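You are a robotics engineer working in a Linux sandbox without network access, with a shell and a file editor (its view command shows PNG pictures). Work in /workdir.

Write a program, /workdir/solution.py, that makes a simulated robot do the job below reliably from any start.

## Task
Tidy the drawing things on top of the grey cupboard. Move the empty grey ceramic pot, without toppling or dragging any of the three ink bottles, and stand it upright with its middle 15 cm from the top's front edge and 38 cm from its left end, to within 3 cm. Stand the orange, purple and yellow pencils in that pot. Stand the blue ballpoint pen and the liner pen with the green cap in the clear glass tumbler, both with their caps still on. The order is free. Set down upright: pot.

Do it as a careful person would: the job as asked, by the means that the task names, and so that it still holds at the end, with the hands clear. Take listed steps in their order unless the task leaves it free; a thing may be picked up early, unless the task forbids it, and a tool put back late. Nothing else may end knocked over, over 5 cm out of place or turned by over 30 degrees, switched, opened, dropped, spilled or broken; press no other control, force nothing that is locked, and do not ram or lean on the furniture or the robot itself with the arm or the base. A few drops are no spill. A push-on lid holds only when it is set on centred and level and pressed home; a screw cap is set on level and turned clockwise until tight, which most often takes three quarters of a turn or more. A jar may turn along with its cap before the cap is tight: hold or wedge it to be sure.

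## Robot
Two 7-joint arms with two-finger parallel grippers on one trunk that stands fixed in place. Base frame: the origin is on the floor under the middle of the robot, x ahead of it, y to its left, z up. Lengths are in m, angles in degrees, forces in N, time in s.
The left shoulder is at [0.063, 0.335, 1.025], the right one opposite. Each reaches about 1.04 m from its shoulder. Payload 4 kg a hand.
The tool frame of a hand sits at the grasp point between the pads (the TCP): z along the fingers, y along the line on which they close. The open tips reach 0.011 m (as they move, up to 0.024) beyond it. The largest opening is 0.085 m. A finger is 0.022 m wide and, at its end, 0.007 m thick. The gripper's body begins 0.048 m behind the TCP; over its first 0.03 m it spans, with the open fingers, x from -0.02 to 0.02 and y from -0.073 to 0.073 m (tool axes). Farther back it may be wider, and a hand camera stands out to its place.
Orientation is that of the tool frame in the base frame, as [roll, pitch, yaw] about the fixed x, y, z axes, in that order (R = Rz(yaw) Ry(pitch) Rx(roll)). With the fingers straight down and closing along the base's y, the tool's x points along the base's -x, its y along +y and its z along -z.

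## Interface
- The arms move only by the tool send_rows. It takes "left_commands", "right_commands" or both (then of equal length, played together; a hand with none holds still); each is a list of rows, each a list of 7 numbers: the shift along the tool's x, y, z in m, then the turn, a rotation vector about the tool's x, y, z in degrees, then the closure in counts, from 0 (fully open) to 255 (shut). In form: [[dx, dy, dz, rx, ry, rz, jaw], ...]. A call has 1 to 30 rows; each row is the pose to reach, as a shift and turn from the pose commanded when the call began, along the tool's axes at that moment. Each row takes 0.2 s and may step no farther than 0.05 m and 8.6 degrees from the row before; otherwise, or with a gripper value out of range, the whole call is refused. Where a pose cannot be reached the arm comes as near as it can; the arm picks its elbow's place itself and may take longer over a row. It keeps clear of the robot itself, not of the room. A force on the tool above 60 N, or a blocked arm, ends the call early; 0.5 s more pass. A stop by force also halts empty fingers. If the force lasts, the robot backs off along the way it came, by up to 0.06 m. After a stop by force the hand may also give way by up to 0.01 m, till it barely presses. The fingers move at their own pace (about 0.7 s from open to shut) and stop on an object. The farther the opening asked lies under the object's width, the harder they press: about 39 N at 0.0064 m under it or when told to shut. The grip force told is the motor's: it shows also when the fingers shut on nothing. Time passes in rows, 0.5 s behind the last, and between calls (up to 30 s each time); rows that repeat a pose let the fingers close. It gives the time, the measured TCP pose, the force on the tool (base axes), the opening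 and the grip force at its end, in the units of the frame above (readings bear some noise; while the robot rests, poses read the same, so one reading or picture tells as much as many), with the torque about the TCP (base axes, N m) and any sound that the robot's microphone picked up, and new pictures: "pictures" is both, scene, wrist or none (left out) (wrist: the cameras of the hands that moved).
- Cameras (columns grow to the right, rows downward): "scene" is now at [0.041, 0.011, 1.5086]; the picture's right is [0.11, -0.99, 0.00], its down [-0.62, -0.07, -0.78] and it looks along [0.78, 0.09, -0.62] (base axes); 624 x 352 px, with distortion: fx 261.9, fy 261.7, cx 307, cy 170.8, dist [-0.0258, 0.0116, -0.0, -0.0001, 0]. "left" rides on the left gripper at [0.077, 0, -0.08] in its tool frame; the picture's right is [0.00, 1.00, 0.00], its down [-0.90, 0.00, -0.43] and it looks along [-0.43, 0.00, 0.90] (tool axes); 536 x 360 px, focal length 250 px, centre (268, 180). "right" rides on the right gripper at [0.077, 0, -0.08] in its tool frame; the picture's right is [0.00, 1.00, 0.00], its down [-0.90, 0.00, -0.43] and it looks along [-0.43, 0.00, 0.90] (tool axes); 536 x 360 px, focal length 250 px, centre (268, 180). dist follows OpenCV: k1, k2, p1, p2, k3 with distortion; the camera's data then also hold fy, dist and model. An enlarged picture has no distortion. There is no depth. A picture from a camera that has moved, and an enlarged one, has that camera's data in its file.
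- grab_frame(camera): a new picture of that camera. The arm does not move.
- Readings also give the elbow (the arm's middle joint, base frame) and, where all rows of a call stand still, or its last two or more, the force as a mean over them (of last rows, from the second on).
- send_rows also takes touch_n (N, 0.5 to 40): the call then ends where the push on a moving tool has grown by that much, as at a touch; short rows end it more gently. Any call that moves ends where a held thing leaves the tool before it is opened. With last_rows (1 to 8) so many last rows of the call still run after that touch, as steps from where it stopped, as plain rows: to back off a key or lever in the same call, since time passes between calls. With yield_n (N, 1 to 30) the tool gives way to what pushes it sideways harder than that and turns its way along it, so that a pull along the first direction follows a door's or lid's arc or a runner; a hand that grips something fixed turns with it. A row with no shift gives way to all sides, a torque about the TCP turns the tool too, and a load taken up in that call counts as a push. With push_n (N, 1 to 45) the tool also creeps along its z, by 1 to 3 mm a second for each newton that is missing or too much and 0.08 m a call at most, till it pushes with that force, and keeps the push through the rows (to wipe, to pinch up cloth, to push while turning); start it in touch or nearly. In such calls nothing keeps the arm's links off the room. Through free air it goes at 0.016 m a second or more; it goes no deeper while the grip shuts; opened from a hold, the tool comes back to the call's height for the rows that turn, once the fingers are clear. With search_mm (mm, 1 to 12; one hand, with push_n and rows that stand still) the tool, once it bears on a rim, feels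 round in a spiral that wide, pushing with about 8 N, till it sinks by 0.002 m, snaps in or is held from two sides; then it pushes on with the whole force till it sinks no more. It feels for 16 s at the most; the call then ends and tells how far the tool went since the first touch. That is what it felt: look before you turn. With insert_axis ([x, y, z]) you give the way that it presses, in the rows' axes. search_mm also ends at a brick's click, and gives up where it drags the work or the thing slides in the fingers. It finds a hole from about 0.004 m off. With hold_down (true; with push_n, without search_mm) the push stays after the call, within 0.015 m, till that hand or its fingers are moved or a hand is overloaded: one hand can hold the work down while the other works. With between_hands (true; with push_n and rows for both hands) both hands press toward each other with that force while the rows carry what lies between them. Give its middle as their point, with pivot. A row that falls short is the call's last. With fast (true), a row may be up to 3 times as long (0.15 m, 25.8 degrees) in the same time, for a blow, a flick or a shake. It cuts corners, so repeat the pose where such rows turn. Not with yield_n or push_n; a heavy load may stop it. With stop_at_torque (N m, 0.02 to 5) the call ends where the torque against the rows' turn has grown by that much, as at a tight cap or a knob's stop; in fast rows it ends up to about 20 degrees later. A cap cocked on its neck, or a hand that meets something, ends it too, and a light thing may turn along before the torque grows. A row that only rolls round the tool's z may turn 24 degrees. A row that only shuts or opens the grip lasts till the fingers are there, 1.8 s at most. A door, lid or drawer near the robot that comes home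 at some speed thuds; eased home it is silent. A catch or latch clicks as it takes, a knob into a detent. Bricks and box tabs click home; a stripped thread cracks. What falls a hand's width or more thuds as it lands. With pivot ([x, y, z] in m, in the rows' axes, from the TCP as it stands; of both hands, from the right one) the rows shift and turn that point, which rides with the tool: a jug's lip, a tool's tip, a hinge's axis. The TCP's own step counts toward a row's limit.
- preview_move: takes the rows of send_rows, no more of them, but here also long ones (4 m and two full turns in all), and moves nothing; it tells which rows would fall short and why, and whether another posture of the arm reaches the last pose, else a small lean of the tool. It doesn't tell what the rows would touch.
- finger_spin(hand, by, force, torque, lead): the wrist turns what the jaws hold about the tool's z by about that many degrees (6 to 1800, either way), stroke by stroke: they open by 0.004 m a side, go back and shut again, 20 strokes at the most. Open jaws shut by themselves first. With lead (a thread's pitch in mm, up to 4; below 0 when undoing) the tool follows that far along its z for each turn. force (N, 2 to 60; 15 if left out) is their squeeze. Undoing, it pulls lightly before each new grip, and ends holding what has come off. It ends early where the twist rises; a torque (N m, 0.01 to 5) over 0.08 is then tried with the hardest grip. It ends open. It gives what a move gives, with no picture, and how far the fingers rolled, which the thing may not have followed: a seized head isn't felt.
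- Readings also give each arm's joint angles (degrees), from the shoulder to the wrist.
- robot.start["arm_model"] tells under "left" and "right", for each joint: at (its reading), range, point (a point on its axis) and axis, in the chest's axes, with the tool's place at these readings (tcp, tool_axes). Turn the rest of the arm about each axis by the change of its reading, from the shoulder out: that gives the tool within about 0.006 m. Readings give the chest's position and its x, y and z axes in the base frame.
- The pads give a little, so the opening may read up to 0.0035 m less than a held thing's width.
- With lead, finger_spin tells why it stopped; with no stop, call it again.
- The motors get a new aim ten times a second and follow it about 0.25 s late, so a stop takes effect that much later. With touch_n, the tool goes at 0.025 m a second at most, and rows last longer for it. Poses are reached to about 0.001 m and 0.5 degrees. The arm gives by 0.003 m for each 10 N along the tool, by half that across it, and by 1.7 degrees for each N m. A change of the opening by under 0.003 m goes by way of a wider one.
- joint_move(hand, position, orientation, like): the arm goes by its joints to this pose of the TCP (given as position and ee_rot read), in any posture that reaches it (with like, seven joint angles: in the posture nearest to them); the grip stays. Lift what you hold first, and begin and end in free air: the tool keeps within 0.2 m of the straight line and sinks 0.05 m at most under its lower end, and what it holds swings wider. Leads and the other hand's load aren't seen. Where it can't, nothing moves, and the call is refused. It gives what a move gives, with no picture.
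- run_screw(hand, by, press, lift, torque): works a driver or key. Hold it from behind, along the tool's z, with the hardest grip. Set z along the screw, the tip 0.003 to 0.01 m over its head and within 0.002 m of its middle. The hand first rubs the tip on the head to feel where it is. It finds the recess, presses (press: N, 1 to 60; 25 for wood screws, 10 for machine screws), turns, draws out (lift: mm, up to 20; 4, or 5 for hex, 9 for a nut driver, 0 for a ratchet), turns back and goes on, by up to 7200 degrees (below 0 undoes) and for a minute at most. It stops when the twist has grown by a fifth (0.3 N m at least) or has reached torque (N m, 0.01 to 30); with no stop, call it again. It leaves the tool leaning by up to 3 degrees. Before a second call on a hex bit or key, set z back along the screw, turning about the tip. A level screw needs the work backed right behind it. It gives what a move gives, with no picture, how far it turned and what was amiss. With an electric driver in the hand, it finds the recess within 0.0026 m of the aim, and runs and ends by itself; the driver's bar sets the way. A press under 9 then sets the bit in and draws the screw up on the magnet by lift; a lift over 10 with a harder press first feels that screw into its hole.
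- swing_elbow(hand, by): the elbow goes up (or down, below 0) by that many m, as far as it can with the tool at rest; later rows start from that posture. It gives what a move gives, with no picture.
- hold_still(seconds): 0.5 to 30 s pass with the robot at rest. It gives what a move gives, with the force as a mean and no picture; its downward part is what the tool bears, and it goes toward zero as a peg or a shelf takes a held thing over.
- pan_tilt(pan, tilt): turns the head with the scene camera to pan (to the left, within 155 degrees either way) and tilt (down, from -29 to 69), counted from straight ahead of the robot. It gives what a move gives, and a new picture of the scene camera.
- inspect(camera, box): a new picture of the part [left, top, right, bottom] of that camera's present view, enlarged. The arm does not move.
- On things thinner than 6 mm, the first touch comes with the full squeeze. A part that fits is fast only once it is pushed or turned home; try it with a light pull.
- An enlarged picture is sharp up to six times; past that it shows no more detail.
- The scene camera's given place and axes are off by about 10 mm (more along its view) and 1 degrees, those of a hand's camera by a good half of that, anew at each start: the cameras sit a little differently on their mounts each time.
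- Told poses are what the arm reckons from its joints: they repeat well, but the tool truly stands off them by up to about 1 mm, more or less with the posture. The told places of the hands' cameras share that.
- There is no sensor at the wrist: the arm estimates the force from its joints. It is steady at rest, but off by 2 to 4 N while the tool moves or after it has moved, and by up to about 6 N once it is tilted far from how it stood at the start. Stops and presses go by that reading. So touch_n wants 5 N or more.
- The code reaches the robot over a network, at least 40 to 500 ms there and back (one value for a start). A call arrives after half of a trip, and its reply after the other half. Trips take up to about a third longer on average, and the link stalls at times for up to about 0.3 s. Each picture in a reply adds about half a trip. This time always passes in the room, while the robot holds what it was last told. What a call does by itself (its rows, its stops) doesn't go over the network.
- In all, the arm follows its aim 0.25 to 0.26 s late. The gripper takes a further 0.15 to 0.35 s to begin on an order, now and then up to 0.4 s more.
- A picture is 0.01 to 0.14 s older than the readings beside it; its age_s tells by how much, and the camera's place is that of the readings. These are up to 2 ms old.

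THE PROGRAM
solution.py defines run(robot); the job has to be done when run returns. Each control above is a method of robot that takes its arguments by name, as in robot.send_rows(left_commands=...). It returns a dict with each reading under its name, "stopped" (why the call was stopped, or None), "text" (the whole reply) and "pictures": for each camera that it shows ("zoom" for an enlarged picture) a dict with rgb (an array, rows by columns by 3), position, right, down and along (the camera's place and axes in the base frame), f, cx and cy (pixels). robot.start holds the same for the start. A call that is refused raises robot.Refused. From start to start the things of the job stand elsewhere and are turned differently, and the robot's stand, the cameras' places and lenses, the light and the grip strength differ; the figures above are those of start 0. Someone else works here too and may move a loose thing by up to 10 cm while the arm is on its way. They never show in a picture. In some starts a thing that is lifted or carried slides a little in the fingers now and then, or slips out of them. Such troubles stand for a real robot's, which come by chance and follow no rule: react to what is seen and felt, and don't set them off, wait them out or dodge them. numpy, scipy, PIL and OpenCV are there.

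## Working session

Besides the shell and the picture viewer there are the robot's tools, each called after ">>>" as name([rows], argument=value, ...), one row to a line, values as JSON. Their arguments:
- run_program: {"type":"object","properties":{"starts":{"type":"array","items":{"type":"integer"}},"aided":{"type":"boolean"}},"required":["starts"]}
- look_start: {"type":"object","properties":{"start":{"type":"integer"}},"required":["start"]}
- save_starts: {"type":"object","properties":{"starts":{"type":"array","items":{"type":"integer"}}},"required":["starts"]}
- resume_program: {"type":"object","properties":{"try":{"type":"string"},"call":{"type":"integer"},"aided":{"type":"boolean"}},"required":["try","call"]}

Start 0 reads:
time: 0.0
left_position: [0.3281, 0.1846, 1.2088]
left_ee_rot: [-180.0, 0.0, 179.9]
left_wrist_force: [0.0, 0.0, 0.0]
left_moment: [0.0, 0.0, 0.0]
left_width: 0.0852
left_gripper_force: 0.1
left_joint angles: [32.0, -0.2, 3.8, 76.9, 0.0, 103.4, 151.8]
left_elbow: [0.0623, 0.3351, 1.4459]
right_position: [0.352, -0.1323, 1.2109]
right_ee_rot: [-180.0, 0.0, 180.0]
right_wrist_force: [0.0, 0.0, 0.0]
right_moment: [0.0, 0.0, 0.0]
right_width: 0.0852
right_gripper_force: 0.1
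right_joint angles: [32.2, 6.7, -2.1, 69.1, 0.2, 104.3, 145.9]
right_elbow: [0.104, -0.3089, 1.4429]
chest position: [-0.0, 0.0, 1.0247]
chest axes: [[1.0, -0.0004, 0.0], [0.0004, 1.0, 0.0], [0.0, 0.0, 1.0]]
head pan, tilt: [6.5, 38.7]
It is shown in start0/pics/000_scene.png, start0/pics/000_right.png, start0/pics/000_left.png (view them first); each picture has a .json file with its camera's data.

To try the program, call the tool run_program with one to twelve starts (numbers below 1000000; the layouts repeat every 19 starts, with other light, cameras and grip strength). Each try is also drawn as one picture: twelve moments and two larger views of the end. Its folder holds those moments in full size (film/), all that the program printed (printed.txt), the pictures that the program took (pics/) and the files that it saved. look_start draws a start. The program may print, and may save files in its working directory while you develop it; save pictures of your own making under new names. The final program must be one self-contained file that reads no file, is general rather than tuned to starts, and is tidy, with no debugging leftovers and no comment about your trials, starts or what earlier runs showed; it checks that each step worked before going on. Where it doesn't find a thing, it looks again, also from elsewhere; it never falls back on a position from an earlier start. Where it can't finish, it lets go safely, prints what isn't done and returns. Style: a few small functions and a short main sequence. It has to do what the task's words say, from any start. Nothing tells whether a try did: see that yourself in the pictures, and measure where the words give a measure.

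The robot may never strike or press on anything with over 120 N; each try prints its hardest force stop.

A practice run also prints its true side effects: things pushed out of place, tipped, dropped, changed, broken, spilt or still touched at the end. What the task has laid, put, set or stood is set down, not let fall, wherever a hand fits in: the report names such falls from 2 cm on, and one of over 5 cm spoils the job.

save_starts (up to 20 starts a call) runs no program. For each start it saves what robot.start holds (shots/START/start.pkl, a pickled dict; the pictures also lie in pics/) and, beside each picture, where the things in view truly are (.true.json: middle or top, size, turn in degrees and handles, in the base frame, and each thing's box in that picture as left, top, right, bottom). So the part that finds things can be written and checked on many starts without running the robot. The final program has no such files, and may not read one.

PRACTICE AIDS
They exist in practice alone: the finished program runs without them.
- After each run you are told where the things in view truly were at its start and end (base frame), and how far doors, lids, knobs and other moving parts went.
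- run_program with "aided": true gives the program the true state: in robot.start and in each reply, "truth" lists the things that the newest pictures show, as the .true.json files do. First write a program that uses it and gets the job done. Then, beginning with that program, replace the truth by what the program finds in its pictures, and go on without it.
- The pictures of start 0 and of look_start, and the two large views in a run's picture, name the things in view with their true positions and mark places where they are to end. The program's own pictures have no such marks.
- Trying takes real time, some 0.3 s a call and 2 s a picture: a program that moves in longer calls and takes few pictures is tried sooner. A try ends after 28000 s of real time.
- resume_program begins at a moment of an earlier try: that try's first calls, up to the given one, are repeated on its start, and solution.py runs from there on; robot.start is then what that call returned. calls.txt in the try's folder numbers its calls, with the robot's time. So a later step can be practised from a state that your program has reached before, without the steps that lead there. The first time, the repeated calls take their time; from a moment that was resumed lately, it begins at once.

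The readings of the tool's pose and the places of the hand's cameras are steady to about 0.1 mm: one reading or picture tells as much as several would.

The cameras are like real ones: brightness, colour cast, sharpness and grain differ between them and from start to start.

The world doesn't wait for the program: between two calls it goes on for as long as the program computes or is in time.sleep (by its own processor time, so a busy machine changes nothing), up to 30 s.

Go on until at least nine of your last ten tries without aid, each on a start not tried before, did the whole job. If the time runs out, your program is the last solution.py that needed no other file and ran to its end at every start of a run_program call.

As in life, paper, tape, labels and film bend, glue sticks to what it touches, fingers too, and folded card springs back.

```bash
cd /workdir; ls -laR . | head -50; cat start0/pics/*.json; nproc; python3 -V; pip list 2>/dev/null | head -60
```

```text
.:
total 16
drwxr-xr-x  4 agent agent 4096 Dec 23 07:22 .
drwxr-xr-x 22 root  root  4096 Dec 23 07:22 ..
drwxr-xr-x  2 agent agent 4096 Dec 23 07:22 pics
drwxr-xr-x  3 agent agent 4096 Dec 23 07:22 start0

./pics:
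total 8
drwxr-xr-x 2 agent agent 4096 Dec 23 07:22 .
drwxr-xr-x 4 agent agent 4096 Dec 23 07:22 ..

./start0:
total 12
drwxr-xr-x 3 agent agent 4096 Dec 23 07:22 .
drwxr-xr-x 4 agent agent 4096 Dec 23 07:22 ..
drwxr-xr-x 2 agent agent 4096 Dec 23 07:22 pics

./start0/pics:
total 844
drwxr-xr-x 2 agent agent   4096 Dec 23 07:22 .
drwxr-xr-x 3 agent agent   4096 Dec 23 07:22 ..
-rw-r--r-- 1 agent agent    196 Jan  1  1970 000_left.json
-rw-r--r-- 1 agent agent 297623 Jan  1  1970 000_left.png
-rw-r--r-- 1 agent agent    196 Jan  1  1970 000_right.json
-rw-r--r-- 1 agent agent 278129 Jan  1  1970 000_right.png
-rw-r--r-- 1 agent agent    272 Jan  1  1970 000_scene.json
-rw-r--r-- 1 agent agent 262207 Jan  1  1970 000_scene.png
{"position": [0.2513, 0.1848, 1.2888], "right": [-0.0026, 1.0, -0.0004], "down": [0.9027, 0.0025, 0.4303], "along": [0.4303, 0.0008, -0.9027], "f": 250.1, "cx": 268.0, "cy": 180.0, "age_s": 0.023}{"position": [0.2749, -0.1323, 1.2915], "right": [-0.0042, 1.0, -0.0005], "down": [0.9027, 0.004, 0.4301], "along": [0.4302, 0.0013, -0.9027], "f": 250.1, "cx": 268.0, "cy": 180.0, "age_s": 0.029}{"position": [0.041, 0.011, 1.5086], "right": [0.1123, -0.9937, 0.0], "down": [-0.6211, -0.0702, -0.7806], "along": [0.7757, 0.0877, -0.625], "f": 261.9, "cx": 307.0, "cy": 170.8, "fy": 261.7, "dist": [-0.0258, 0.0116, -0.0, -0.0001, 0], "model": "radial", "age_s": 0.033}2
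Python 3.13.15
```

View /workdir/start0/pics/000_scene.png

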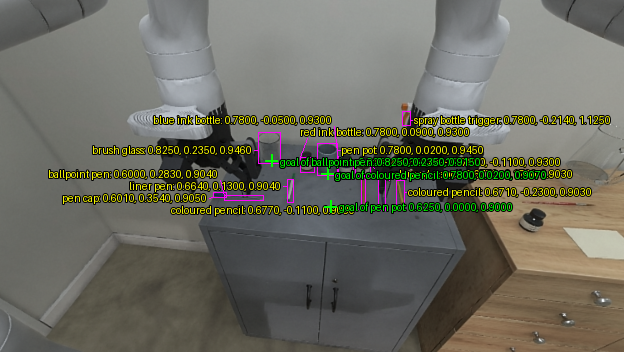

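View /workdir/start0/pics/000_right.png

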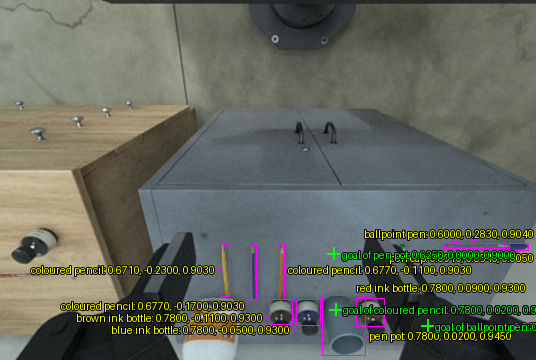

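View /workdir/start0/pics/000_left.png

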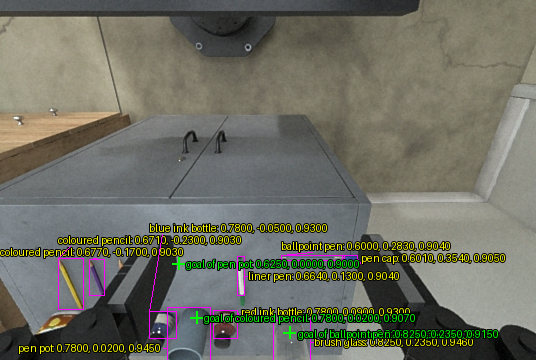

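>>> save_starts(starts=[0,1,2,3,4,5,6,7,8,9,10,11,12,13,14,15,16,17,18])

```text
shots/0: start.pkl, pics/000_scene.true.json, pics/000_right.true.json, pics/000_left.true.json
shots/1: start.pkl, pics/000_scene.true.json, pics/000_right.true.json, pics/000_left.true.json
shots/2: start.pkl, pics/000_scene.true.json, pics/000_right.true.json, pics/000_left.true.json
shots/3: start.pkl, pics/000_scene.true.json, pics/000_right.true.json, pics/000_left.true.json
shots/4: start.pkl, pics/000_scene.true.json, pics/000_right.true.json, pics/000_left.true.json
shots/5: start.pkl, pics/000_scene.true.json, pics/000_right.true.json, pics/000_left.true.json
shots/6: start.pkl, pics/000_scene.true.json, pics/000_right.true.json, pics/000_left.true.json
shots/7: start.pkl, pics/000_scene.true.json, pics/000_right.true.json, pics/000_left.true.json
shots/8: start.pkl, pics/000_scene.true.json, pics/000_right.true.json, pics/000_left.true.json
shots/9: start.pkl, pics/000_scene.true.json, pics/000_right.true.json, pics/000_left.true.json
shots/10: start.pkl, pics/000_scene.true.json, pics/000_right.true.json, pics/000_left.true.json
shots/11: start.pkl, pics/000_scene.true.json, pics/000_right.true.json, pics/000_left.true.json
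shots/12: start.pkl, pics/000_scene.true.json, pics/000_right.true.json, pics/000_left.true.json
shots/13: start.pkl, pics/000_scene.true.json, pics/000_right.true.json, pics/000_left.true.json
shots/14: start.pkl, pics/000_scene.true.json, pics/000_right.true.json, pics/000_left.true.json
shots/15: start.pkl, pics/000_scene.true.json, pics/000_right.true.json, pics/000_left.true.json
shots/16: start.pkl, pics/000_scene.true.json, pics/000_right.true.json, pics/000_left.true.json
shots/17: start.pkl, pics/000_scene.true.json, pics/000_right.true.json, pics/000_left.true.json
shots/18: start.pkl, pics/000_scene.true.json, pics/000_right.true.json, pics/000_left.true.json
```

>>> look_start(start=1)

```text
time: 0.0
left_position: [0.3973, 0.231, 1.183]
left_ee_rot: [-180.0, 0.0, 179.9]
left_wrist_force: [0.0, 0.0, 0.0]
left_moment: [0.0, 0.0, 0.0]
left_width: 0.0853
left_gripper_force: 0.0
left_joint angles: [-1.6, 6.5, -20.8, 74.9, 2.3, 99.0, 161.3]
left_elbow: [0.106, 0.3369, 1.4431]
right_position: [0.3588, -0.1123, 1.1832]
right_ee_rot: [180.0, 0.0, 180.0]
right_wrist_force: [0.0, 0.0, 0.0]
right_moment: [0.0, 0.0, 0.0]
right_width: 0.0853
right_gripper_force: 0.0
right_joint angles: [31.6, 8.3, -5.3, 72.3, 0.8, 99.4, 143.3]
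right_elbow: [0.114, -0.303, 1.441]
chest position: [0.0001, 0.0001, 1.0248]
chest axes: [[1.0, -0.0004, 0.0], [0.0004, 1.0, 0.0], [0.0, 0.0, 1.0]]
head pan, tilt: [-8.2, 41.1]
pictures: runs/002_start1/pics/000_scene.png, runs/002_start1/pics/000_right.png, runs/002_start1/pics/000_left.png
```

```bash
cd /workdir; ls -R shots/0 runs; cat shots/0/pics/000_scene.true.json; echo; python3 -c "
import pickle
d=pickle.load(open('shots/0/start.pkl','rb'))
for k,v in d.items():
    if k=='pictures':
        for c,p in v.items(): print(c,{a:(b if a!='rgb' else b.shape) for a,b in p.items()})
    else: print(k,repr(v))
"
```

```text
runs:
002_start1

runs/002_start1:
pics

runs/002_start1/pics:
000_left.json
000_left.png
000_right.json
000_right.png
000_scene.json
000_scene.png

shots/0:
pics
start.pkl

shots/0/pics:
000_left.json
000_left.png
000_left.true.json
000_right.json
000_right.png
000_right.true.json
000_scene.json
000_scene.png
000_scene.true.json
{"time_s": 0.0, "things": [{"name": "pen pot", "centre": [0.78, 0.02, 0.945], "size": [0.07, 0.068, 0.09], "yaw": 180.0, "tilt": 0, "foot_top_z": [0.9, 0.99], "box": [317, 143, 337, 175]}, {"name": "art cupboard top", "top": [0.705, 0.0, 0.9], "size": [0.74, 0.44], "yaw": -90.0}, {"name": "coloured pencil", "centre": [0.677, -0.11, 0.903], "size": [0.008, 0.007, 0.154], "yaw": -90.0, "tilt": 90, "foot_top_z": [0.9, 0.907], "box": [361, 175, 365, 206]}, {"name": "coloured pencil", "centre": [0.677, -0.17, 0.903], "size": [0.008, 0.007, 0.154], "yaw": -90.0, "tilt": 90, "foot_top_z": [0.9, 0.907], "box": [378, 177, 385, 210]}, {"name": "coloured pencil", "centre": [0.671, -0.23, 0.903], "size": [0.008, 0.007, 0.143], "yaw": -90.0, "tilt": 90, "foot_top_z": [0.9, 0.907], "box": [396, 180, 404, 210]}, {"name": "liner pen", "centre":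 [0.664, 0.13, 0.904], "size": [0.01, 0.009, 0.128], "yaw": -90.0, "tilt": 90, "foot_top_z": [0.9, 0.909], "box": [287, 179, 293, 202]}, {"name": "brush glass", "centre": [0.825, 0.235, 0.946], "size": [0.08, 0.078, 0.092], "yaw": -136.0, "tilt": 0, "foot_top_z": [0.9, 0.992], "box": [258, 132, 280, 163]}, {"name": "ballpoint pen", "centre": [0.6, 0.283, 0.904], "size": [0.008, 0.008, 0.146], "yaw": -90.0, "tilt": 89, "foot_top_z": [0.9, 0.909], "box": [224, 195, 263, 200]}, {"name": "red ink bottle", "centre": [0.78, 0.09, 0.93], "size": [0.05, 0.05, 0.06], "yaw": 180.0, "tilt": 0, "foot_top_z": [0.9, 0.96], "box": [300, 157, 314, 172]}, {"name": "blue ink bottle", "centre": [0.78, -0.05, 0.93], "size": [0.05, 0.05, 0.06], "yaw": 180.0, "tilt": 0, "foot_top_z": [0.9, 0.96], "box": [338, 160, 353, 174]}, {"name": "brown ink bottle", "centre": [0.78, -0.11, 0.93], "size": [0.05, 0.05, 0.06], "yaw": 180.0, "tilt": 0, "foot_top_z": [0.9, 0.96], "box": [355, 161, 370, 176]}, {"name": "pen cap", "centre": [0.601, 0.354, 0.905], "size": [0.011, 0.012, 0.038], "yaw": -90.0, "tilt": 89, "foot_top_z": [0.9, 0.911], "box": [213, 192, 226, 197]}, {"name": "spray bottle trigger", "centre": [0.78, -0.214, 1.125], "handles": [[0.78, -0.207, 1.12]], "moves": "turns", "axis": [-1.0, 0.0, 0.0], "pivot": [0.78, -0.218, 1.148], "now": -0.0, "shut_open": [0.0, 20.0], "box": [402, 111, 410, 125]}]}
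stopped None
text 'time: 0.0\nleft_position: [0.3281, 0.1846, 1.2088]\nleft_ee_rot: [-180.0, 0.0, 179.9]\nleft_wrist_force: [0.0, 0.0, 0.0]\nleft_moment: [0.0, 0.0, 0.0]\nleft_width: 0.0852\nleft_gripper_force: 0.1\nleft_joint angles: [32.0, -0.2, 3.8, 76.9, 0.0, 103.4, 151.8]\nleft_elbow: [0.0623, 0.3351, 1.4459]\nright_position: [0.352, -0.1323, 1.2109]\nright_ee_rot: [-180.0, 0.0, 180.0]\nright_wrist_force: [0.0, 0.0, 0.0]\nright_moment: [0.0, 0.0, 0.0]\nright_width: 0.0852\nright_gripper_force: 0.1\nright_joint angles: [32.2, 6.7, -2.1, 69.1, 0.2, 104.3, 145.9]\nright_elbow: [0.104, -0.3089, 1.4429]\nchest position: [-0.0, 0.0, 1.0247]\nchest axes: [[1.0, -0.0004, 0.0], [0.0004, 1.0, 0.0], [0.0, 0.0, 1.0]]\nhead pan, tilt: [6.5, 38.7]'
time 0.0
left_position [0.3281, 0.1846, 1.2088]
left_ee_rot [-180.0, 0.0, 179.9]
left_wrist_force [0.0, 0.0, 0.0]
left_moment [0.0, 0.0, 0.0]
left_width 0.0852
left_gripper_force 0.1
left_joint angles [32.0, -0.2, 3.8, 76.9, 0.0, 103.4, 151.8]
left_elbow [0.0623, 0.3351, 1.4459]
right_position [0.352, -0.1323, 1.2109]
right_ee_rot [-180.0, 0.0, 180.0]
right_wrist_force [0.0, 0.0, 0.0]
right_moment [0.0, 0.0, 0.0]
right_width 0.0852
right_gripper_force 0.1
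right_joint angles [32.2, 6.7, -2.1, 69.1, 0.2, 104.3, 145.9]
right_elbow [0.104, -0.3089, 1.4429]
chest position [-0.0, 0.0, 1.0247]
chest axes [[1.0, -0.0004, 0.0], [0.0004, 1.0, 0.0], [0.0, 0.0, 1.0]]
head pan, tilt [6.5, 38.7]
scene {'position': array([0.041 , 0.011 , 1.5086]), 'right': array([ 0.1123, -0.9937,  0.    ]), 'down': array([-0.6211, -0.0702, -0.7806]), 'along': array([ 0.7757,  0.0877, -0.625 ]), 'f': 261.9, 'cx': 307.0, 'cy': 170.8, 'fy': 261.7, 'dist': array([-0.0258,  0.0116, -0.    , -0.0001,  0.    ]), 'model': 'radial', 'age_s': 0.033, 'rgb': (352, 624, 3)}
right {'position': array([ 0.2749, -0.1323,  1.2915]), 'right': array([-4.2e-03,  1.0e+00, -5.0e-04]), 'down': array([0.9027, 0.004 , 0.4301]), 'along': array([ 0.4302,  0.0013, -0.9027]), 'f': 250.1, 'cx': 268.0, 'cy': 180.0, 'age_s': 0.029, 'rgb': (360, 536, 3)}
left {'position': array([0.2513, 0.1848, 1.2888]), 'right': array([-2.6e-03,  1.0e+00, -4.0e-04]), 'down': array([0.9027, 0.0025, 0.4303]), 'along': array([ 4.303e-01,  8.000e-04, -9.027e-01]), 'f': 250.1, 'cx': 268.0, 'cy': 180.0, 'age_s': 0.023, 'rgb': (360, 536, 3)}
arm_model {'left': {'at': [32.04, -0.23, 3.76, 76.86, 0.02, 103.38, 151.76], 'range': [[-175.0, 175.0], [-126.0, 126.0], [-175.0, 175.0], [2.0, 145.0], [-175.0, 175.0], [-117.0, 117.0], [-175.0, 175.0]], 'point': [[0.06, 0.33, -0.1284], [0.0629, 0.3346, 0.0], [0.0655, 0.3404, 0.2104], [0.0618, 0.3352, 0.4208], [0.2374, 0.2336, 0.4689], [0.3281, 0.1846, 0.4934], [0.3279, 0.1845, 0.326]], 'axis': [[0.0, 0.0, -1.0], [0.5305, 0.8477, 0.0], [-0.0034, 0.0021, 1.0], [0.4737, 0.8807, -0.0003], [0.8568, -0.4609, 0.2312], [0.4737, 0.8807, 0.0001], [-0.0002, 0.0002, -1.0]], 'slides': [False, False, False, False, False, False, False], 'tcp': [0.3279, 0.1845, 0.1839], 'tool_axes': [[-1.0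, 0.0005, 0.0002], [0.0005, 1.0, 0.0002], [-0.0002, 0.0002, -1.0]]}, 'right': {'at': [32.18, 6.66, -2.06, 69.06, 0.23, 104.32, 145.9], 'range': [[-175.0, 175.0], [-126.0, 126.0], [-175.0, 175.0], [2.0, 145.0], [-175.0, 175.0], [-117.0, 117.0], [-175.0, 175.0]], 'point': [[0.06, -0.33, -0.1284], [0.0629, -0.3345, 0.0], [0.0869, -0.327, 0.209], [0.104, -0.3087, 0.418], [0.2675, -0.19, 0.4694], [0.3523, -0.1322, 0.4955], [0.3521, -0.1321, 0.3281]], 'axis': [[0.0, 0.0, 1.0], [-0.5326, 0.8464, 0.0], [-0.0981, -0.0617, -0.9933], [-0.5624, 0.8268, 0.0042], [-0.8019, -0.5442, -0.2467], [-0.5616, 0.8274, 0.0003], [0.0007, 0.0001, 1.0]], 'slides': [False, False, False, False, False, False, False], 'tcp': [0.352, -0.1321, 0.186], 'tool_axes': [[-1.0, -0.0012, 0.0007], [-0.0012, 1.0, -0.0001], [-0.0007, -0.0001, -1.0]]}}
```

View /workdir/runs/002_start1/pics/000_scene.png

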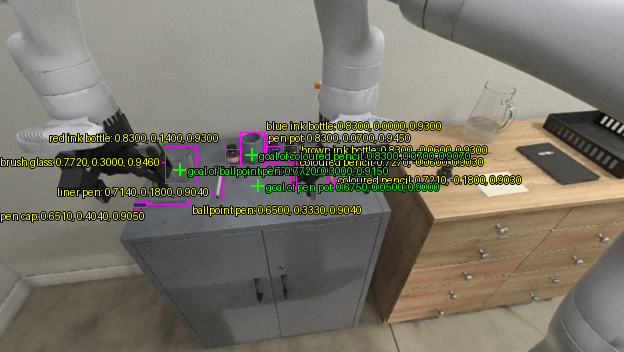

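```bash
cd /workdir; python3 -c "
import json,pickle,numpy as np
for s in range(19):
    T={}
    for c in ['scene','left','right']:
        for t in json.load(open(f'shots/{s}/pics/000_{c}.true.json'))['things']:
            T[(t['name'],tuple(t.get('centre',t.get('top'))))]=t
    d=pickle.load(open(f'shots/{s}/start.pkl','rb'))
    print('== start',s,d['left_position'],d['right_position'],d['head pan, tilt'], d['pictures']['left']['f'], d['pictures']['left']['rgb'].shape)
    for k in sorted(T):
        t=T[k]; print('   ',k[0],k[1],t.get('size'),t.get('yaw'),t.get('tilt'))
"
```

```text
== start 0 [0.3281, 0.1846, 1.2088] [0.352, -0.1323, 1.2109] [6.5, 38.7] 250.1 (360, 536, 3)
    art cupboard top (0.705, 0.0, 0.9) [0.74, 0.44] -90.0 None
    ballpoint pen (0.6, 0.283, 0.904) [0.008, 0.008, 0.146] -90.0 89
    blue ink bottle (0.78, -0.05, 0.93) [0.05, 0.05, 0.06] 180.0 0
    brown ink bottle (0.78, -0.11, 0.93) [0.05, 0.05, 0.06] 180.0 0
    brush glass (0.825, 0.235, 0.946) [0.08, 0.078, 0.092] -136.0 0
    coloured pencil (0.671, -0.23, 0.903) [0.008, 0.007, 0.143] -90.0 90
    coloured pencil (0.677, -0.17, 0.903) [0.008, 0.007, 0.154] -90.0 90
    coloured pencil (0.677, -0.11, 0.903) [0.008, 0.007, 0.154] -90.0 90
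    liner pen (0.664, 0.13, 0.904) [0.01, 0.009, 0.128] -90.0 90
    pen cap (0.601, 0.354, 0.905) [0.011, 0.012, 0.038] -90.0 89
    pen pot (0.78, 0.02, 0.945) [0.07, 0.068, 0.09] 180.0 0
    red ink bottle (0.78, 0.09, 0.93) [0.05, 0.05, 0.06] 180.0 0
    spray bottle trigger (0.78, -0.214, 1.125) None None None
== start 1 [0.3973, 0.231, 1.183] [0.3588, -0.1123, 1.1832] [-8.2, 41.1] 250.1 (360, 536, 3)
    art cupboard top (0.755, 0.05, 0.9) [0.74, 0.44] -90.0 None
    ballpoint pen (0.65, 0.333, 0.904) [0.008, 0.008, 0.146] -90.0 89
    blue ink bottle (0.83, 0.0, 0.93) [0.05, 0.05, 0.06] 180.0 0
    brown ink bottle (0.83, -0.06, 0.93) [0.05, 0.05, 0.06] 180.0 0
    brush glass (0.772, 0.3, 0.946) [0.08, 0.078, 0.092] -153.0 0
    coloured pencil (0.721, -0.18, 0.903) [0.008, 0.007, 0.143] -90.0 90
    coloured pencil (0.727, -0.12, 0.903) [0.008, 0.007, 0.154] -90.0 90
    coloured pencil (0.727, -0.06, 0.903) [0.008, 0.007, 0.154] -90.0 90
    liner pen (0.714, 0.18, 0.904) [0.01, 0.009, 0.128] -90.0 90
    pen cap (0.651, 0.404, 0.905) [0.011, 0.012, 0.038] -90.0 89
    pen pot (0.83, 0.07, 0.945) [0.07, 0.068, 0.09] 180.0 0
    red ink bottle (0.83, 0.14, 0.93) [0.05, 0.05, 0.06] 180.0 0
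== start 2 [0.3292, 0.1816, 1.1829] [0.3629, -0.101, 1.183] [7.5, 45.2] 250.1 (360, 536, 3)
    art cupboard top (0.705, 0.05, 0.9) [0.74, 0.44] -90.0 None
    ballpoint pen (0.6, 0.333, 0.904) [0.008, 0.008, 0.146] -90.0 89
    blue ink bottle (0.78, 0.0, 0.93) [0.05, 0.05, 0.06] 180.0 0
    brown ink bottle (0.78, -0.06, 0.93) [0.05, 0.05, 0.06] 180.0 0
    brush glass (0.778, 0.319, 0.946) [0.08, 0.078, 0.092] -1.0 0
    coloured pencil (0.671, -0.18, 0.903) [0.008, 0.007, 0.143] -90.0 90
    coloured pencil (0.677, -0.12, 0.903) [0.008, 0.007, 0.154] -90.0 90
    coloured pencil (0.677, -0.06, 0.903) [0.008, 0.007, 0.154] -90.0 90
    liner pen (0.664, 0.18, 0.904) [0.01, 0.009, 0.128] -90.0 90
    pen cap (0.601, 0.404, 0.905) [0.011, 0.012, 0.038] -90.0 89
    pen pot (0.78, 0.07, 0.945) [0.07, 0.068, 0.09] 180.0 0
    red ink bottle (0.78, 0.14, 0.93) [0.05, 0.05, 0.06] 180.0 0
== start 3 [0.3579, 0.1148, 1.1828] [0.3418, -0.1578, 1.2132] [-1.6, 31.5] 250.1 (360, 536, 3)
    art cupboard top (0.705, 0.0, 0.9) [0.74, 0.44] -90.0 None
    ballpoint pen (0.6, 0.283, 0.904) [0.008, 0.008, 0.146] -90.0 89
    blue ink bottle (0.78, -0.05, 0.93) [0.05, 0.05, 0.06] 180.0 0
    brown ink bottle (0.78, -0.11, 0.93) [0.05, 0.05, 0.06] 180.0 0
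    brush glass (0.891, 0.073, 0.946) [0.08, 0.078, 0.092] -54.0 0
    coloured pencil (0.671, -0.23, 0.903) [0.008, 0.007, 0.143] -90.0 90
    coloured pencil (0.677, -0.17, 0.903) [0.008, 0.007, 0.154] -90.0 90
    coloured pencil (0.677, -0.11, 0.903) [0.008, 0.007, 0.154] -90.0 90
    liner pen (0.664, 0.13, 0.904) [0.01, 0.009, 0.128] -90.0 90
    pen cap (0.601, 0.354, 0.905) [0.011, 0.012, 0.038] -90.0 89
    pen pot (0.78, 0.02, 0.945) [0.07, 0.068, 0.09] 180.0 0
    red ink bottle (0.78, 0.09, 0.93) [0.05, 0.05, 0.06] 180.0 0
== start 4 [0.3438, 0.1519, 1.1832] [0.3555, -0.1233, 1.1829] [5.8, 36.2] 250.1 (360, 536, 3)
    art cupboard top (0.755, 0.0, 0.9) [0.74, 0.44] -90.0 None
    ballpoint pen (0.65, 0.283, 0.904) [0.008, 0.008, 0.146] -90.0 89
    blue ink bottle (0.83, -0.05, 0.93) [0.05, 0.05, 0.06] 180.0 0
    brown ink bottle (0.83, -0.11, 0.93) [0.05, 0.05, 0.06] 180.0 0
    brush glass (0.946, 0.016, 0.946) [0.08, 0.078, 0.092] 179.0 0
    coloured pencil (0.721, -0.23, 0.903) [0.008, 0.007, 0.143] -90.0 90
    coloured pencil (0.727, -0.17, 0.903) [0.008, 0.007, 0.154] -90.0 90
    coloured pencil (0.727, -0.11, 0.903) [0.008, 0.007, 0.154] -90.0 90
    liner pen (0.714, 0.13, 0.904) [0.01, 0.009, 0.128] -90.0 90
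    pen pot (0.83, 0.02, 0.945) [0.07, 0.068, 0.09] 180.0 0
    red ink bottle (0.83, 0.09, 0.93) [0.05, 0.05, 0.06] 180.0 0
== start 5 [0.3337, 0.1728, 1.1829] [0.3448, -0.1516, 1.1828] [-5.8, 34.8] 250.1 (360, 536, 3)
    art cupboard top (0.705, 0.0, 0.9) [0.74, 0.44] -90.0 None
    ballpoint pen (0.6, 0.283, 0.904) [0.008, 0.008, 0.146] -90.0 89
    blue ink bottle (0.78, -0.05, 0.93) [0.05, 0.05, 0.06] 180.0 0
    brown ink bottle (0.78, -0.11, 0.93) [0.05, 0.05, 0.06] 180.0 0
    brush glass (0.796, 0.21, 0.946) [0.08, 0.078, 0.092] 140.0 0
    coloured pencil (0.671, -0.23, 0.903) [0.008, 0.007, 0.143] -90.0 90
    coloured pencil (0.677, -0.17, 0.903) [0.008, 0.007, 0.154] -90.0 90
    coloured pencil (0.677, -0.11, 0.903) [0.008, 0.007, 0.154] -90.0 90
    liner pen (0.664, 0.13, 0.904) [0.01, 0.009, 0.128] -90.0 90
    pen cap (0.601, 0.354, 0.905) [0.011, 0.012, 0.038] -90.0 89
    pen pot (0.78, 0.02, 0.945) [0.07, 0.068, 0.09] 180.0 0
    red ink bottle (0.78, 0.09, 0.93) [0.05, 0.05, 0.06] 180.0 0
    spray bottle trigger (0.78, -0.214, 1.125) None None None
== start 6 [0.3384, 0.1655, 1.1834] [0.3544, -0.1267, 1.1831] [8.1, 45.4] 250.1 (360, 536, 3)
    art cupboard top (0.755, -0.05, 0.9) [0.74, 0.44] -90.0 None
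    ballpoint pen (0.65, 0.233, 0.904) [0.008, 0.008, 0.146] -90.0 89
    blue ink bottle (0.83, -0.1, 0.93) [0.05, 0.05, 0.06] 180.0 0
    brown ink bottle (0.83, -0.16, 0.93) [0.05, 0.05, 0.06] 180.0 0
    brush glass (0.926, 0.23, 0.946) [0.08, 0.078, 0.092] -120.0 0
    coloured pencil (0.721, -0.28, 0.903) [0.008, 0.007, 0.143] -90.0 90
    coloured pencil (0.727, -0.22, 0.903) [0.008, 0.007, 0.154] -90.0 90
    coloured pencil (0.727, -0.16, 0.903) [0.008, 0.007, 0.154] -90.0 90
    liner pen (0.714, 0.08, 0.904) [0.01, 0.009, 0.128] -90.0 90
    pen cap (0.651, 0.304, 0.905) [0.011, 0.012, 0.038] -90.0 89
    pen pot (0.83, -0.03, 0.945) [0.07, 0.068, 0.09] 180.0 0
    red ink bottle (0.83, 0.04, 0.93) [0.05, 0.05, 0.06] 180.0 0
== start 7 [0.3976, 0.2305, 1.183] [0.3527, -0.1312, 1.1833] [1.9, 46.0] 250.1 (360, 536, 3)
    art cupboard top (0.705, 0.0, 0.9) [0.74, 0.44] -90.0 None
    ballpoint pen (0.6, 0.283, 0.904) [0.008, 0.008, 0.146] -90.0 89
    blue ink bottle (0.78, -0.05, 0.93) [0.05, 0.05, 0.06] 180.0 0
    brown ink bottle (0.78, -0.11, 0.93) [0.05, 0.05, 0.06] 180.0 0
    brush glass (0.89, 0.297, 0.946) [0.08, 0.078, 0.092] 85.0 0
    coloured pencil (0.671, -0.23, 0.903) [0.008, 0.007, 0.143] -90.0 90
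    coloured pencil (0.677, -0.17, 0.903) [0.008, 0.007, 0.154] -90.0 90
    coloured pencil (0.677, -0.11, 0.903) [0.008, 0.007, 0.154] -90.0 90
    liner pen (0.664, 0.13, 0.904) [0.01, 0.009, 0.128] -90.0 90
    pen cap (0.601, 0.354, 0.905) [0.011, 0.012, 0.038] -90.0 89
    pen cap (0.717, 0.13, 0.904) [0.01, 0.009, 0.037] -90.0 90
    pen pot (0.78, 0.02, 0.945) [0.07, 0.068, 0.09] 180.0 0
    red ink bottle (0.78, 0.09, 0.93) [0.05, 0.05, 0.06] 180.0 0
    spray bottle trigger (0.78, -0.214, 1.125) None None None
== start 8 [0.3356, 0.1678, 1.183] [0.3522, -0.1337, 1.1832] [0.1, 41.7] 250.1 (360, 536, 3)
    art cupboard top (0.705, 0.05, 0.9) [0.74, 0.44] -90.0 None
    ballpoint pen (0.6, 0.333, 0.904) [0.008, 0.008, 0.146] -90.0 89
    blue ink bottle (0.78, 0.0, 0.93) [0.05, 0.05, 0.06] 180.0 0
    brown ink bottle (0.78, -0.06, 0.93) [0.05, 0.05, 0.06] 180.0 0
    brush glass (0.898, 0.27, 0.946) [0.08, 0.078, 0.092] -84.0 0
    coloured pencil (0.671, -0.18, 0.903) [0.008, 0.007, 0.143] -90.0 90
    coloured pencil (0.677, -0.12, 0.903) [0.008, 0.007, 0.154] -90.0 90
    coloured pencil (0.677, -0.06, 0.903) [0.008, 0.007, 0.154] -90.0 90
    liner pen (0.664, 0.18, 0.904) [0.01, 0.009, 0.128] -90.0 90
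    pen pot (0.78, 0.07, 0.945) [0.07, 0.068, 0.09] 180.0 0
    red ink bottle (0.78, 0.14, 0.93) [0.05, 0.05, 0.06] 180.0 0
    spray bottle trigger (0.78, -0.164, 1.125) None None None
== start 9 [0.3373, 0.1668, 1.1832] [0.3647, -0.0916, 1.1825] [-0.6, 41.7] 250.1 (360, 536, 3)
    art cupboard top (0.705, 0.05, 0.9) [0.74, 0.44] -90.0 None
    ballpoint pen (0.6, 0.333, 0.904) [0.008, 0.008, 0.146] -90.0 89
    blue ink bottle (0.78, 0.0, 0.93) [0.05, 0.05, 0.06] 180.0 0
    brown ink bottle (0.78, -0.06, 0.93) [0.05, 0.05, 0.06] 180.0 0
    brush glass (0.786, 0.258, 0.946) [0.08, 0.078, 0.092] -22.0 0
    coloured pencil (0.671, -0.18, 0.903) [0.008, 0.007, 0.143] -90.0 90
    coloured pencil (0.677, -0.12, 0.903) [0.008, 0.007, 0.154] -90.0 90
    coloured pencil (0.677, -0.06, 0.903) [0.008, 0.007, 0.154] -90.0 90
    liner pen (0.664, 0.18, 0.904) [0.01, 0.009, 0.128] -90.0 90
    pen pot (0.78, 0.07, 0.945) [0.07, 0.068, 0.09] 180.0 0
    red ink bottle (0.78, 0.14, 0.93) [0.05, 0.05, 0.06] 180.0 0
== start 10 [0.352, 0.1329, 1.1832] [0.3509, -0.1355, 1.1833] [6.9, 48.5] 250.1 (360, 536, 3)
    art cupboard top (0.755, 0.0, 0.9) [0.74, 0.44] -90.0 None
    ballpoint pen (0.65, 0.283, 0.904) [0.008, 0.008, 0.146] -90.0 89
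    blue ink bottle (0.83, -0.05, 0.93) [0.05, 0.05, 0.06] 180.0 0
    brown ink bottle (0.83, -0.11, 0.93) [0.05, 0.05, 0.06] 180.0 0
    brush glass (0.811, 0.213, 0.946) [0.08, 0.078, 0.092] 34.0 0
    coloured pencil (0.721, -0.23, 0.903) [0.008, 0.007, 0.143] -90.0 90
    coloured pencil (0.727, -0.17, 0.903) [0.008, 0.007, 0.154] -90.0 90
    coloured pencil (0.727, -0.11, 0.903) [0.008, 0.007, 0.154] -90.0 90
    liner pen (0.714, 0.13, 0.904) [0.01, 0.009, 0.128] -90.0 90
    pen pot (0.83, 0.02, 0.945) [0.07, 0.068, 0.09] 180.0 0
    red ink bottle (0.83, 0.09, 0.93) [0.05, 0.05, 0.06] 180.0 0
== start 11 [0.344, 0.1529, 1.2091] [0.3661, -0.0879, 1.1822] [10.0, 34.0] 250.1 (360, 536, 3)
    art cupboard top (0.755, 0.05, 0.9) [0.74, 0.44] -90.0 None
    ballpoint pen (0.65, 0.333, 0.904) [0.008, 0.008, 0.146] -90.0 89
    blue ink bottle (0.83, 0.0, 0.93) [0.05, 0.05, 0.06] 180.0 0
    brown ink bottle (0.83, -0.06, 0.93) [0.05, 0.05, 0.06] 180.0 0
    brush glass (0.875, 0.308, 0.946) [0.08, 0.078, 0.092] 58.0 0
    coloured pencil (0.722, -0.18, 0.903) [0.008, 0.007, 0.143] -90.0 90
    coloured pencil (0.727, -0.12, 0.903) [0.008, 0.007, 0.154] -90.0 90
    coloured pencil (0.727, -0.06, 0.903) [0.008, 0.007, 0.154] -90.0 90
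    liner pen (0.714, 0.18, 0.904) [0.01, 0.009, 0.128] -90.0 90
    pen pot (0.83, 0.07, 0.945) [0.07, 0.068, 0.09] -180.0 0
    red ink bottle (0.83, 0.14, 0.93) [0.05, 0.05, 0.06] 180.0 0
== start 12 [0.3515, 0.1333, 1.1828] [0.3411, -0.1589, 1.1832] [9.0, 43.6] 250.1 (360, 536, 3)
    art cupboard top (0.705, 0.0, 0.9) [0.74, 0.44] -90.0 None
    ballpoint pen (0.6, 0.283, 0.904) [0.008, 0.008, 0.146] -90.0 89
    blue ink bottle (0.78, -0.05, 0.93) [0.05, 0.05, 0.06] 180.0 0
    brown ink bottle (0.78, -0.11, 0.93) [0.05, 0.05, 0.06] 180.0 0
    brush glass (0.878, 0.108, 0.946) [0.08, 0.078, 0.092] -97.0 0
    coloured pencil (0.672, -0.23, 0.903) [0.008, 0.007, 0.143] -90.0 90
    coloured pencil (0.677, -0.17, 0.903) [0.008, 0.007, 0.154] -90.0 90
    coloured pencil (0.677, -0.11, 0.903) [0.008, 0.007, 0.154] -90.0 90
    liner pen (0.664, 0.13, 0.904) [0.01, 0.009, 0.128] -90.0 90
    pen cap (0.601, 0.355, 0.905) [0.011, 0.012, 0.038] -90.0 89
    pen pot (0.78, 0.02, 0.945) [0.07, 0.068, 0.09] -180.0 0
    red ink bottle (0.78, 0.09, 0.93) [0.05, 0.05, 0.06] 180.0 0
    spray bottle trigger (0.78, -0.213, 1.125) None None None
== start 13 [0.3486, 0.1392, 1.1827] [0.3537, -0.1271, 1.183] [-0.5, 39.8] 250.1 (360, 536, 3)
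    art cupboard top (0.705, 0.0, 0.9) [0.74, 0.44] -90.0 None
    ballpoint pen (0.6, 0.283, 0.904) [0.008, 0.008, 0.146] -90.0 89
    blue ink bottle (0.78, -0.05, 0.93) [0.05, 0.05, 0.06] 180.0 0
    brown ink bottle (0.78, -0.11, 0.93) [0.05, 0.05, 0.06] 180.0 0
    brush glass (0.887, 0.248, 0.946) [0.08, 0.078, 0.092] -76.0 0
    coloured pencil (0.671, -0.23, 0.903) [0.008, 0.007, 0.143] -90.0 90
    coloured pencil (0.677, -0.17, 0.903) [0.008, 0.007, 0.154] -90.0 90
    coloured pencil (0.677, -0.11, 0.903) [0.008, 0.007, 0.154] -90.0 90
    liner pen (0.664, 0.13, 0.904) [0.01, 0.009, 0.128] -90.0 90
    pen cap (0.601, 0.354, 0.905) [0.011, 0.012, 0.038] -90.0 89
    pen pot (0.78, 0.02, 0.945) [0.07, 0.068, 0.09] 180.0 0
    red ink bottle (0.78, 0.09, 0.93) [0.05, 0.05, 0.06] 180.0 0
== start 14 [0.3545, 0.1254, 1.1829] [0.3514, -0.1344, 1.1831] [-13.8, 44.9] 250.1 (360, 536, 3)
    art cupboard top (0.755, 0.0, 0.9) [0.74, 0.44] -90.0 None
    ballpoint pen (0.65, 0.283, 0.904) [0.008, 0.008, 0.146] -90.0 89
    blue ink bottle (0.83, -0.05, 0.93) [0.05, 0.05, 0.06] 180.0 0
    brown ink bottle (0.83, -0.11, 0.93) [0.05, 0.05, 0.06] 180.0 0
    brush glass (0.762, 0.244, 0.946) [0.08, 0.078, 0.092] 140.0 0
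    coloured pencil (0.721, -0.23, 0.903) [0.008, 0.007, 0.143] -90.0 90
    coloured pencil (0.727, -0.17, 0.903) [0.008, 0.007, 0.154] -90.0 90
    coloured pencil (0.727, -0.11, 0.903) [0.008, 0.007, 0.154] -90.0 90
    liner pen (0.714, 0.13, 0.904) [0.01, 0.009, 0.128] -90.0 90
    pen pot (0.83, 0.02, 0.945) [0.07, 0.068, 0.09] 180.0 0
    red ink bottle (0.83, 0.09, 0.93) [0.05, 0.05, 0.06] 180.0 0
== start 15 [0.3642, 0.0949, 1.2251] [0.3403, -0.1603, 1.183] [-12.4, 49.7] 250.1 (360, 536, 3)
    art cupboard top (0.705, -0.05, 0.9) [0.74, 0.44] -90.0 None
    ballpoint pen (0.6, 0.233, 0.904) [0.008, 0.008, 0.146] -90.0 89
    blue ink bottle (0.78, -0.1, 0.93) [0.05, 0.05, 0.06] 180.0 0
    brown ink bottle (0.78, -0.16, 0.93) [0.05, 0.05, 0.06] 180.0 0
    brush glass (0.838, 0.148, 0.946) [0.08, 0.078, 0.092] 92.0 0
    coloured pencil (0.672, -0.28, 0.903) [0.008, 0.007, 0.143] -90.0 90
    coloured pencil (0.677, -0.22, 0.903) [0.008, 0.007, 0.154] -90.0 90
    coloured pencil (0.677, -0.16, 0.903) [0.008, 0.007, 0.154] -90.0 90
    liner pen (0.664, 0.08, 0.904) [0.01, 0.009, 0.128] -90.0 90
    pen pot (0.78, -0.03, 0.945) [0.07, 0.068, 0.09] -180.0 0
    red ink bottle (0.78, 0.04, 0.93) [0.05, 0.05, 0.06] 180.0 0
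== start 16 [0.3465, 0.1463, 1.1829] [0.348, -0.1434, 1.215] [-15.5, 52.1] 250.1 (360, 536, 3)
    art cupboard top (0.705, -0.05, 0.9) [0.74, 0.44] -90.0 None
    ballpoint pen (0.6, 0.233, 0.904) [0.008, 0.008, 0.146] -90.0 89
    blue ink bottle (0.78, -0.1, 0.93) [0.05, 0.05, 0.06] 180.0 0
    brown ink bottle (0.78, -0.16, 0.93) [0.05, 0.05, 0.06] 180.0 0
    brush glass (0.805, 0.227, 0.946) [0.08, 0.078, 0.092] 23.0 0
    coloured pencil (0.671, -0.28, 0.903) [0.008, 0.007, 0.143] -90.0 90
    coloured pencil (0.677, -0.22, 0.903) [0.008, 0.007, 0.154] -90.0 90
    coloured pencil (0.677, -0.16, 0.903) [0.008, 0.007, 0.154] -90.0 90
    liner pen (0.664, 0.08, 0.904) [0.01, 0.009, 0.128] -90.0 90
    pen cap (0.601, 0.304, 0.905) [0.011, 0.012, 0.038] -90.0 89
    pen pot (0.78, -0.03, 0.945) [0.07, 0.068, 0.09] 180.0 0
    red ink bottle (0.78, 0.04, 0.93) [0.05, 0.05, 0.06] 180.0 0
== start 17 [0.3881, 0.247, 1.1828] [0.3681, -0.0762, 1.1831] [15.4, 42.2] 250.1 (360, 536, 3)
    art cupboard top (0.705, 0.05, 0.9) [0.74, 0.44] -90.0 None
    ballpoint pen (0.6, 0.333, 0.904) [0.008, 0.008, 0.146] -90.0 89
    blue ink bottle (0.78, 0.0, 0.93) [0.05, 0.05, 0.06] 180.0 0
    brown ink bottle (0.78, -0.06, 0.93) [0.05, 0.05, 0.06] 180.0 0
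    brush glass (0.86, 0.35, 0.946) [0.08, 0.078, 0.092] -55.0 0
    coloured pencil (0.671, -0.18, 0.903) [0.008, 0.007, 0.143] -90.0 90
    coloured pencil (0.677, -0.12, 0.903) [0.008, 0.007, 0.154] -90.0 90
    coloured pencil (0.677, -0.06, 0.903) [0.008, 0.007, 0.154] -90.0 90
    liner pen (0.664, 0.18, 0.904) [0.01, 0.009, 0.128] -90.0 90
    pen cap (0.601, 0.404, 0.905) [0.011, 0.012, 0.038] -90.0 89
    pen cap (0.717, 0.18, 0.904) [0.01, 0.009, 0.037] -90.0 90
    pen pot (0.78, 0.07, 0.945) [0.07, 0.068, 0.09] 180.0 0
    red ink bottle (0.78, 0.14, 0.93) [0.05, 0.05, 0.06] 180.0 0
== start 18 [0.3306, 0.179, 1.183] [0.3622, -0.1028, 1.183] [5.0, 50.3] 250.1 (360, 536, 3)
    art cupboard top (0.705, 0.0, 0.9) [0.74, 0.44] -90.0 None
    ballpoint pen (0.6, 0.283, 0.904) [0.008, 0.008, 0.146] -90.0 89
    blue ink bottle (0.78, -0.05, 0.93) [0.05, 0.05, 0.06] 180.0 0
    brown ink bottle (0.78, -0.11, 0.93) [0.05, 0.05, 0.06] 180.0 0
    brush glass (0.779, 0.322, 0.946) [0.08, 0.078, 0.092] 111.0 0
    coloured pencil (0.671, -0.23, 0.903) [0.008, 0.007, 0.143] -90.0 90
    coloured pencil (0.677, -0.17, 0.903) [0.008, 0.007, 0.154] -90.0 90
    coloured pencil (0.677, -0.11, 0.903) [0.008, 0.007, 0.154] -90.0 90
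    liner pen (0.664, 0.13, 0.904) [0.01, 0.009, 0.128] -90.0 90
    pen cap (0.601, 0.354, 0.905) [0.011, 0.012, 0.038] -90.0 89
    pen pot (0.78, 0.02, 0.945) [0.07, 0.068, 0.09] 180.0 0
    red ink bottle (0.78, 0.09, 0.93) [0.05, 0.05, 0.06] 180.0 0
```

```bash
cd /workdir; mkdir -p dev; python3 -c "
import pickle,numpy as np
from PIL import Image
for name,rng in (('a',range(0,9)),('b',range(9,19))):
    ims=[pickle.load(open(f'shots/{s}/start.pkl','rb'))['pictures']['scene']['rgb'] for s in rng]
    while len(ims)%3: ims.append(ims[0]*0)
    Image.fromarray(np.vstack([np.hstack(ims[i:i+3]) for i in range(0,len(ims),3)])).save(f'dev/m_{name}.png')
"
```

```text
(no output)
```

View /workdir/dev/m_a.png

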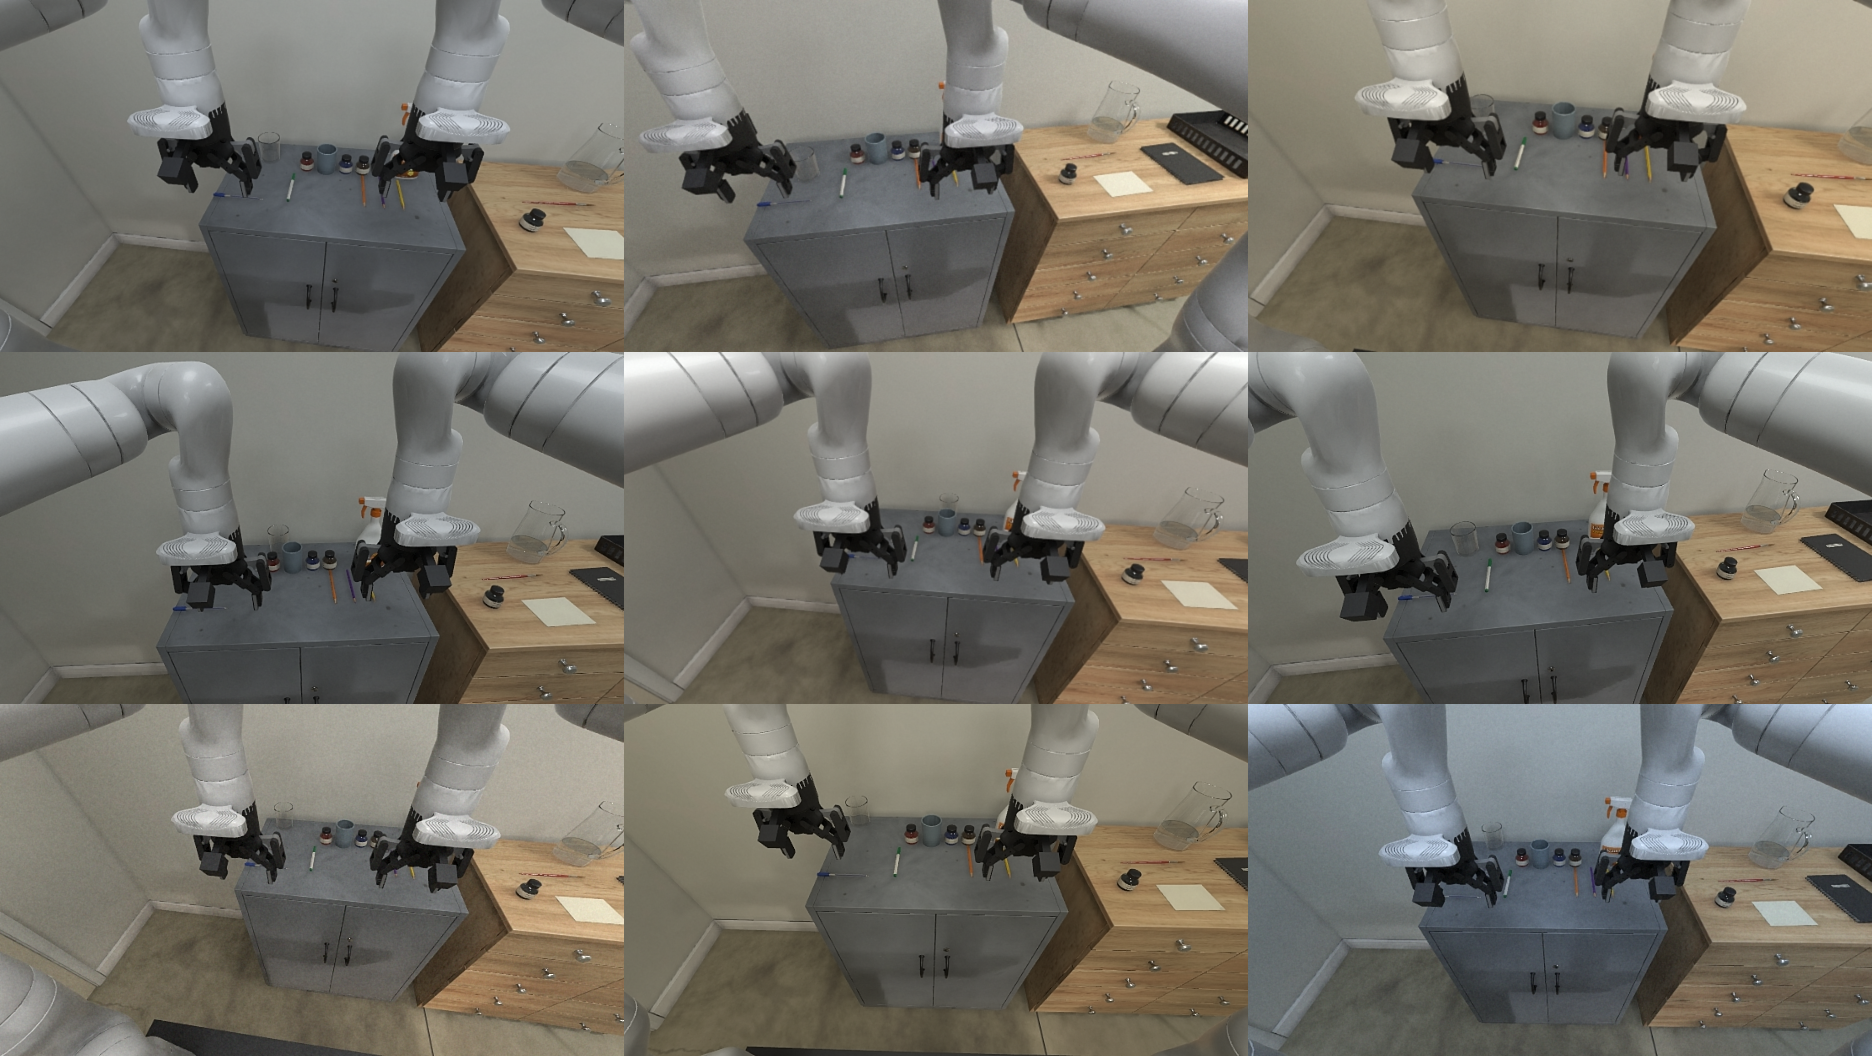

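```bash
cd /workdir; cat > solution.py <<'EOF'
import os, pickle, sys
import numpy as np
from scipy.spatial.transform import Rotation as Rot

def tool(tilt, az, roll=0):
    """fingers tilted from straight down towards azimuth az; roll 0 = camera on the near/lower side"""
    return (Rot.from_euler('z', az, degrees=True) * Rot.from_euler('y', 180 - tilt, degrees=True) * Rot.from_euler('z', roll, degrees=True))

def run(robot):
    print(os.getcwd(), sys.version, os.listdir('.'))
    st = dict(robot.start)
    log = []
    def pose(h):
        return np.array(st[h + '_position']), Rot.from_euler('xyz', st[h + '_ee_rot'], degrees=True)
    def rows(h, p, R, jaw):
        p0, R0 = pose(h)
        d = R0.inv().apply(np.array(p) - p0); w = np.degrees((R0.inv() * R).as_rotvec())
        n = int(max(np.linalg.norm(d) / 0.04, np.linalg.norm(w) / 8, 1)) + 1
        return [[*(d * k / n), *(w * k / n), jaw] for k in range(1, n + 1)]
    def go(h, p, R, jaw=0, **kw):
        r = rows(h, p, R, jaw)
        pv = robot.preview_move(**{h + '_commands': r}); print('PREVIEW', {k: v for k, v in pv.items()})
        out = robot.send_rows(**{h + '_commands': r}, **kw)
        print(out['text']); st.update(out); log.append(out)
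        return out
    go('left', [0.35, 0.45, 1.2], tool(0, -10))
    go('right', [0.35, -0.45, 1.2], tool(0, 10))
    o = robot.pan_tilt(pan=0, tilt=42); print(o['text']); log.append(o)
    for box in ([180, 100, 440, 247], [200, 120, 310, 182], [290, 120, 400, 182]):
        o = robot.inspect(camera='scene', box=box); print(o['text'], o.keys(), {k: v for k, v in o['pictures']['zoom'].items() if k != 'rgb'}, o['pictures']['zoom']['rgb'].shape); log.append(o)
    go('left', [0.6, 0.2, 1.15], tool(10, -20), pictures='wrist')
    o = robot.inspect(camera='left', box=[134, 90, 402, 270]); log.append(o); print(o['text'])
    go('left', [0.6, 0.2, 1.15], tool(10, -20), jaw=255, pictures='wrist')
    go('left', [0.6, 0.2, 1.15], tool(30, -20, 90), jaw=0, pictures='wrist')
    go('left', [0.6, 0.2, 1.15], tool(50, -20, 180), jaw=0, pictures='both')
    pickle.dump(log, open('log.pkl', 'wb'))
EOF
```

```text
(no output)
```

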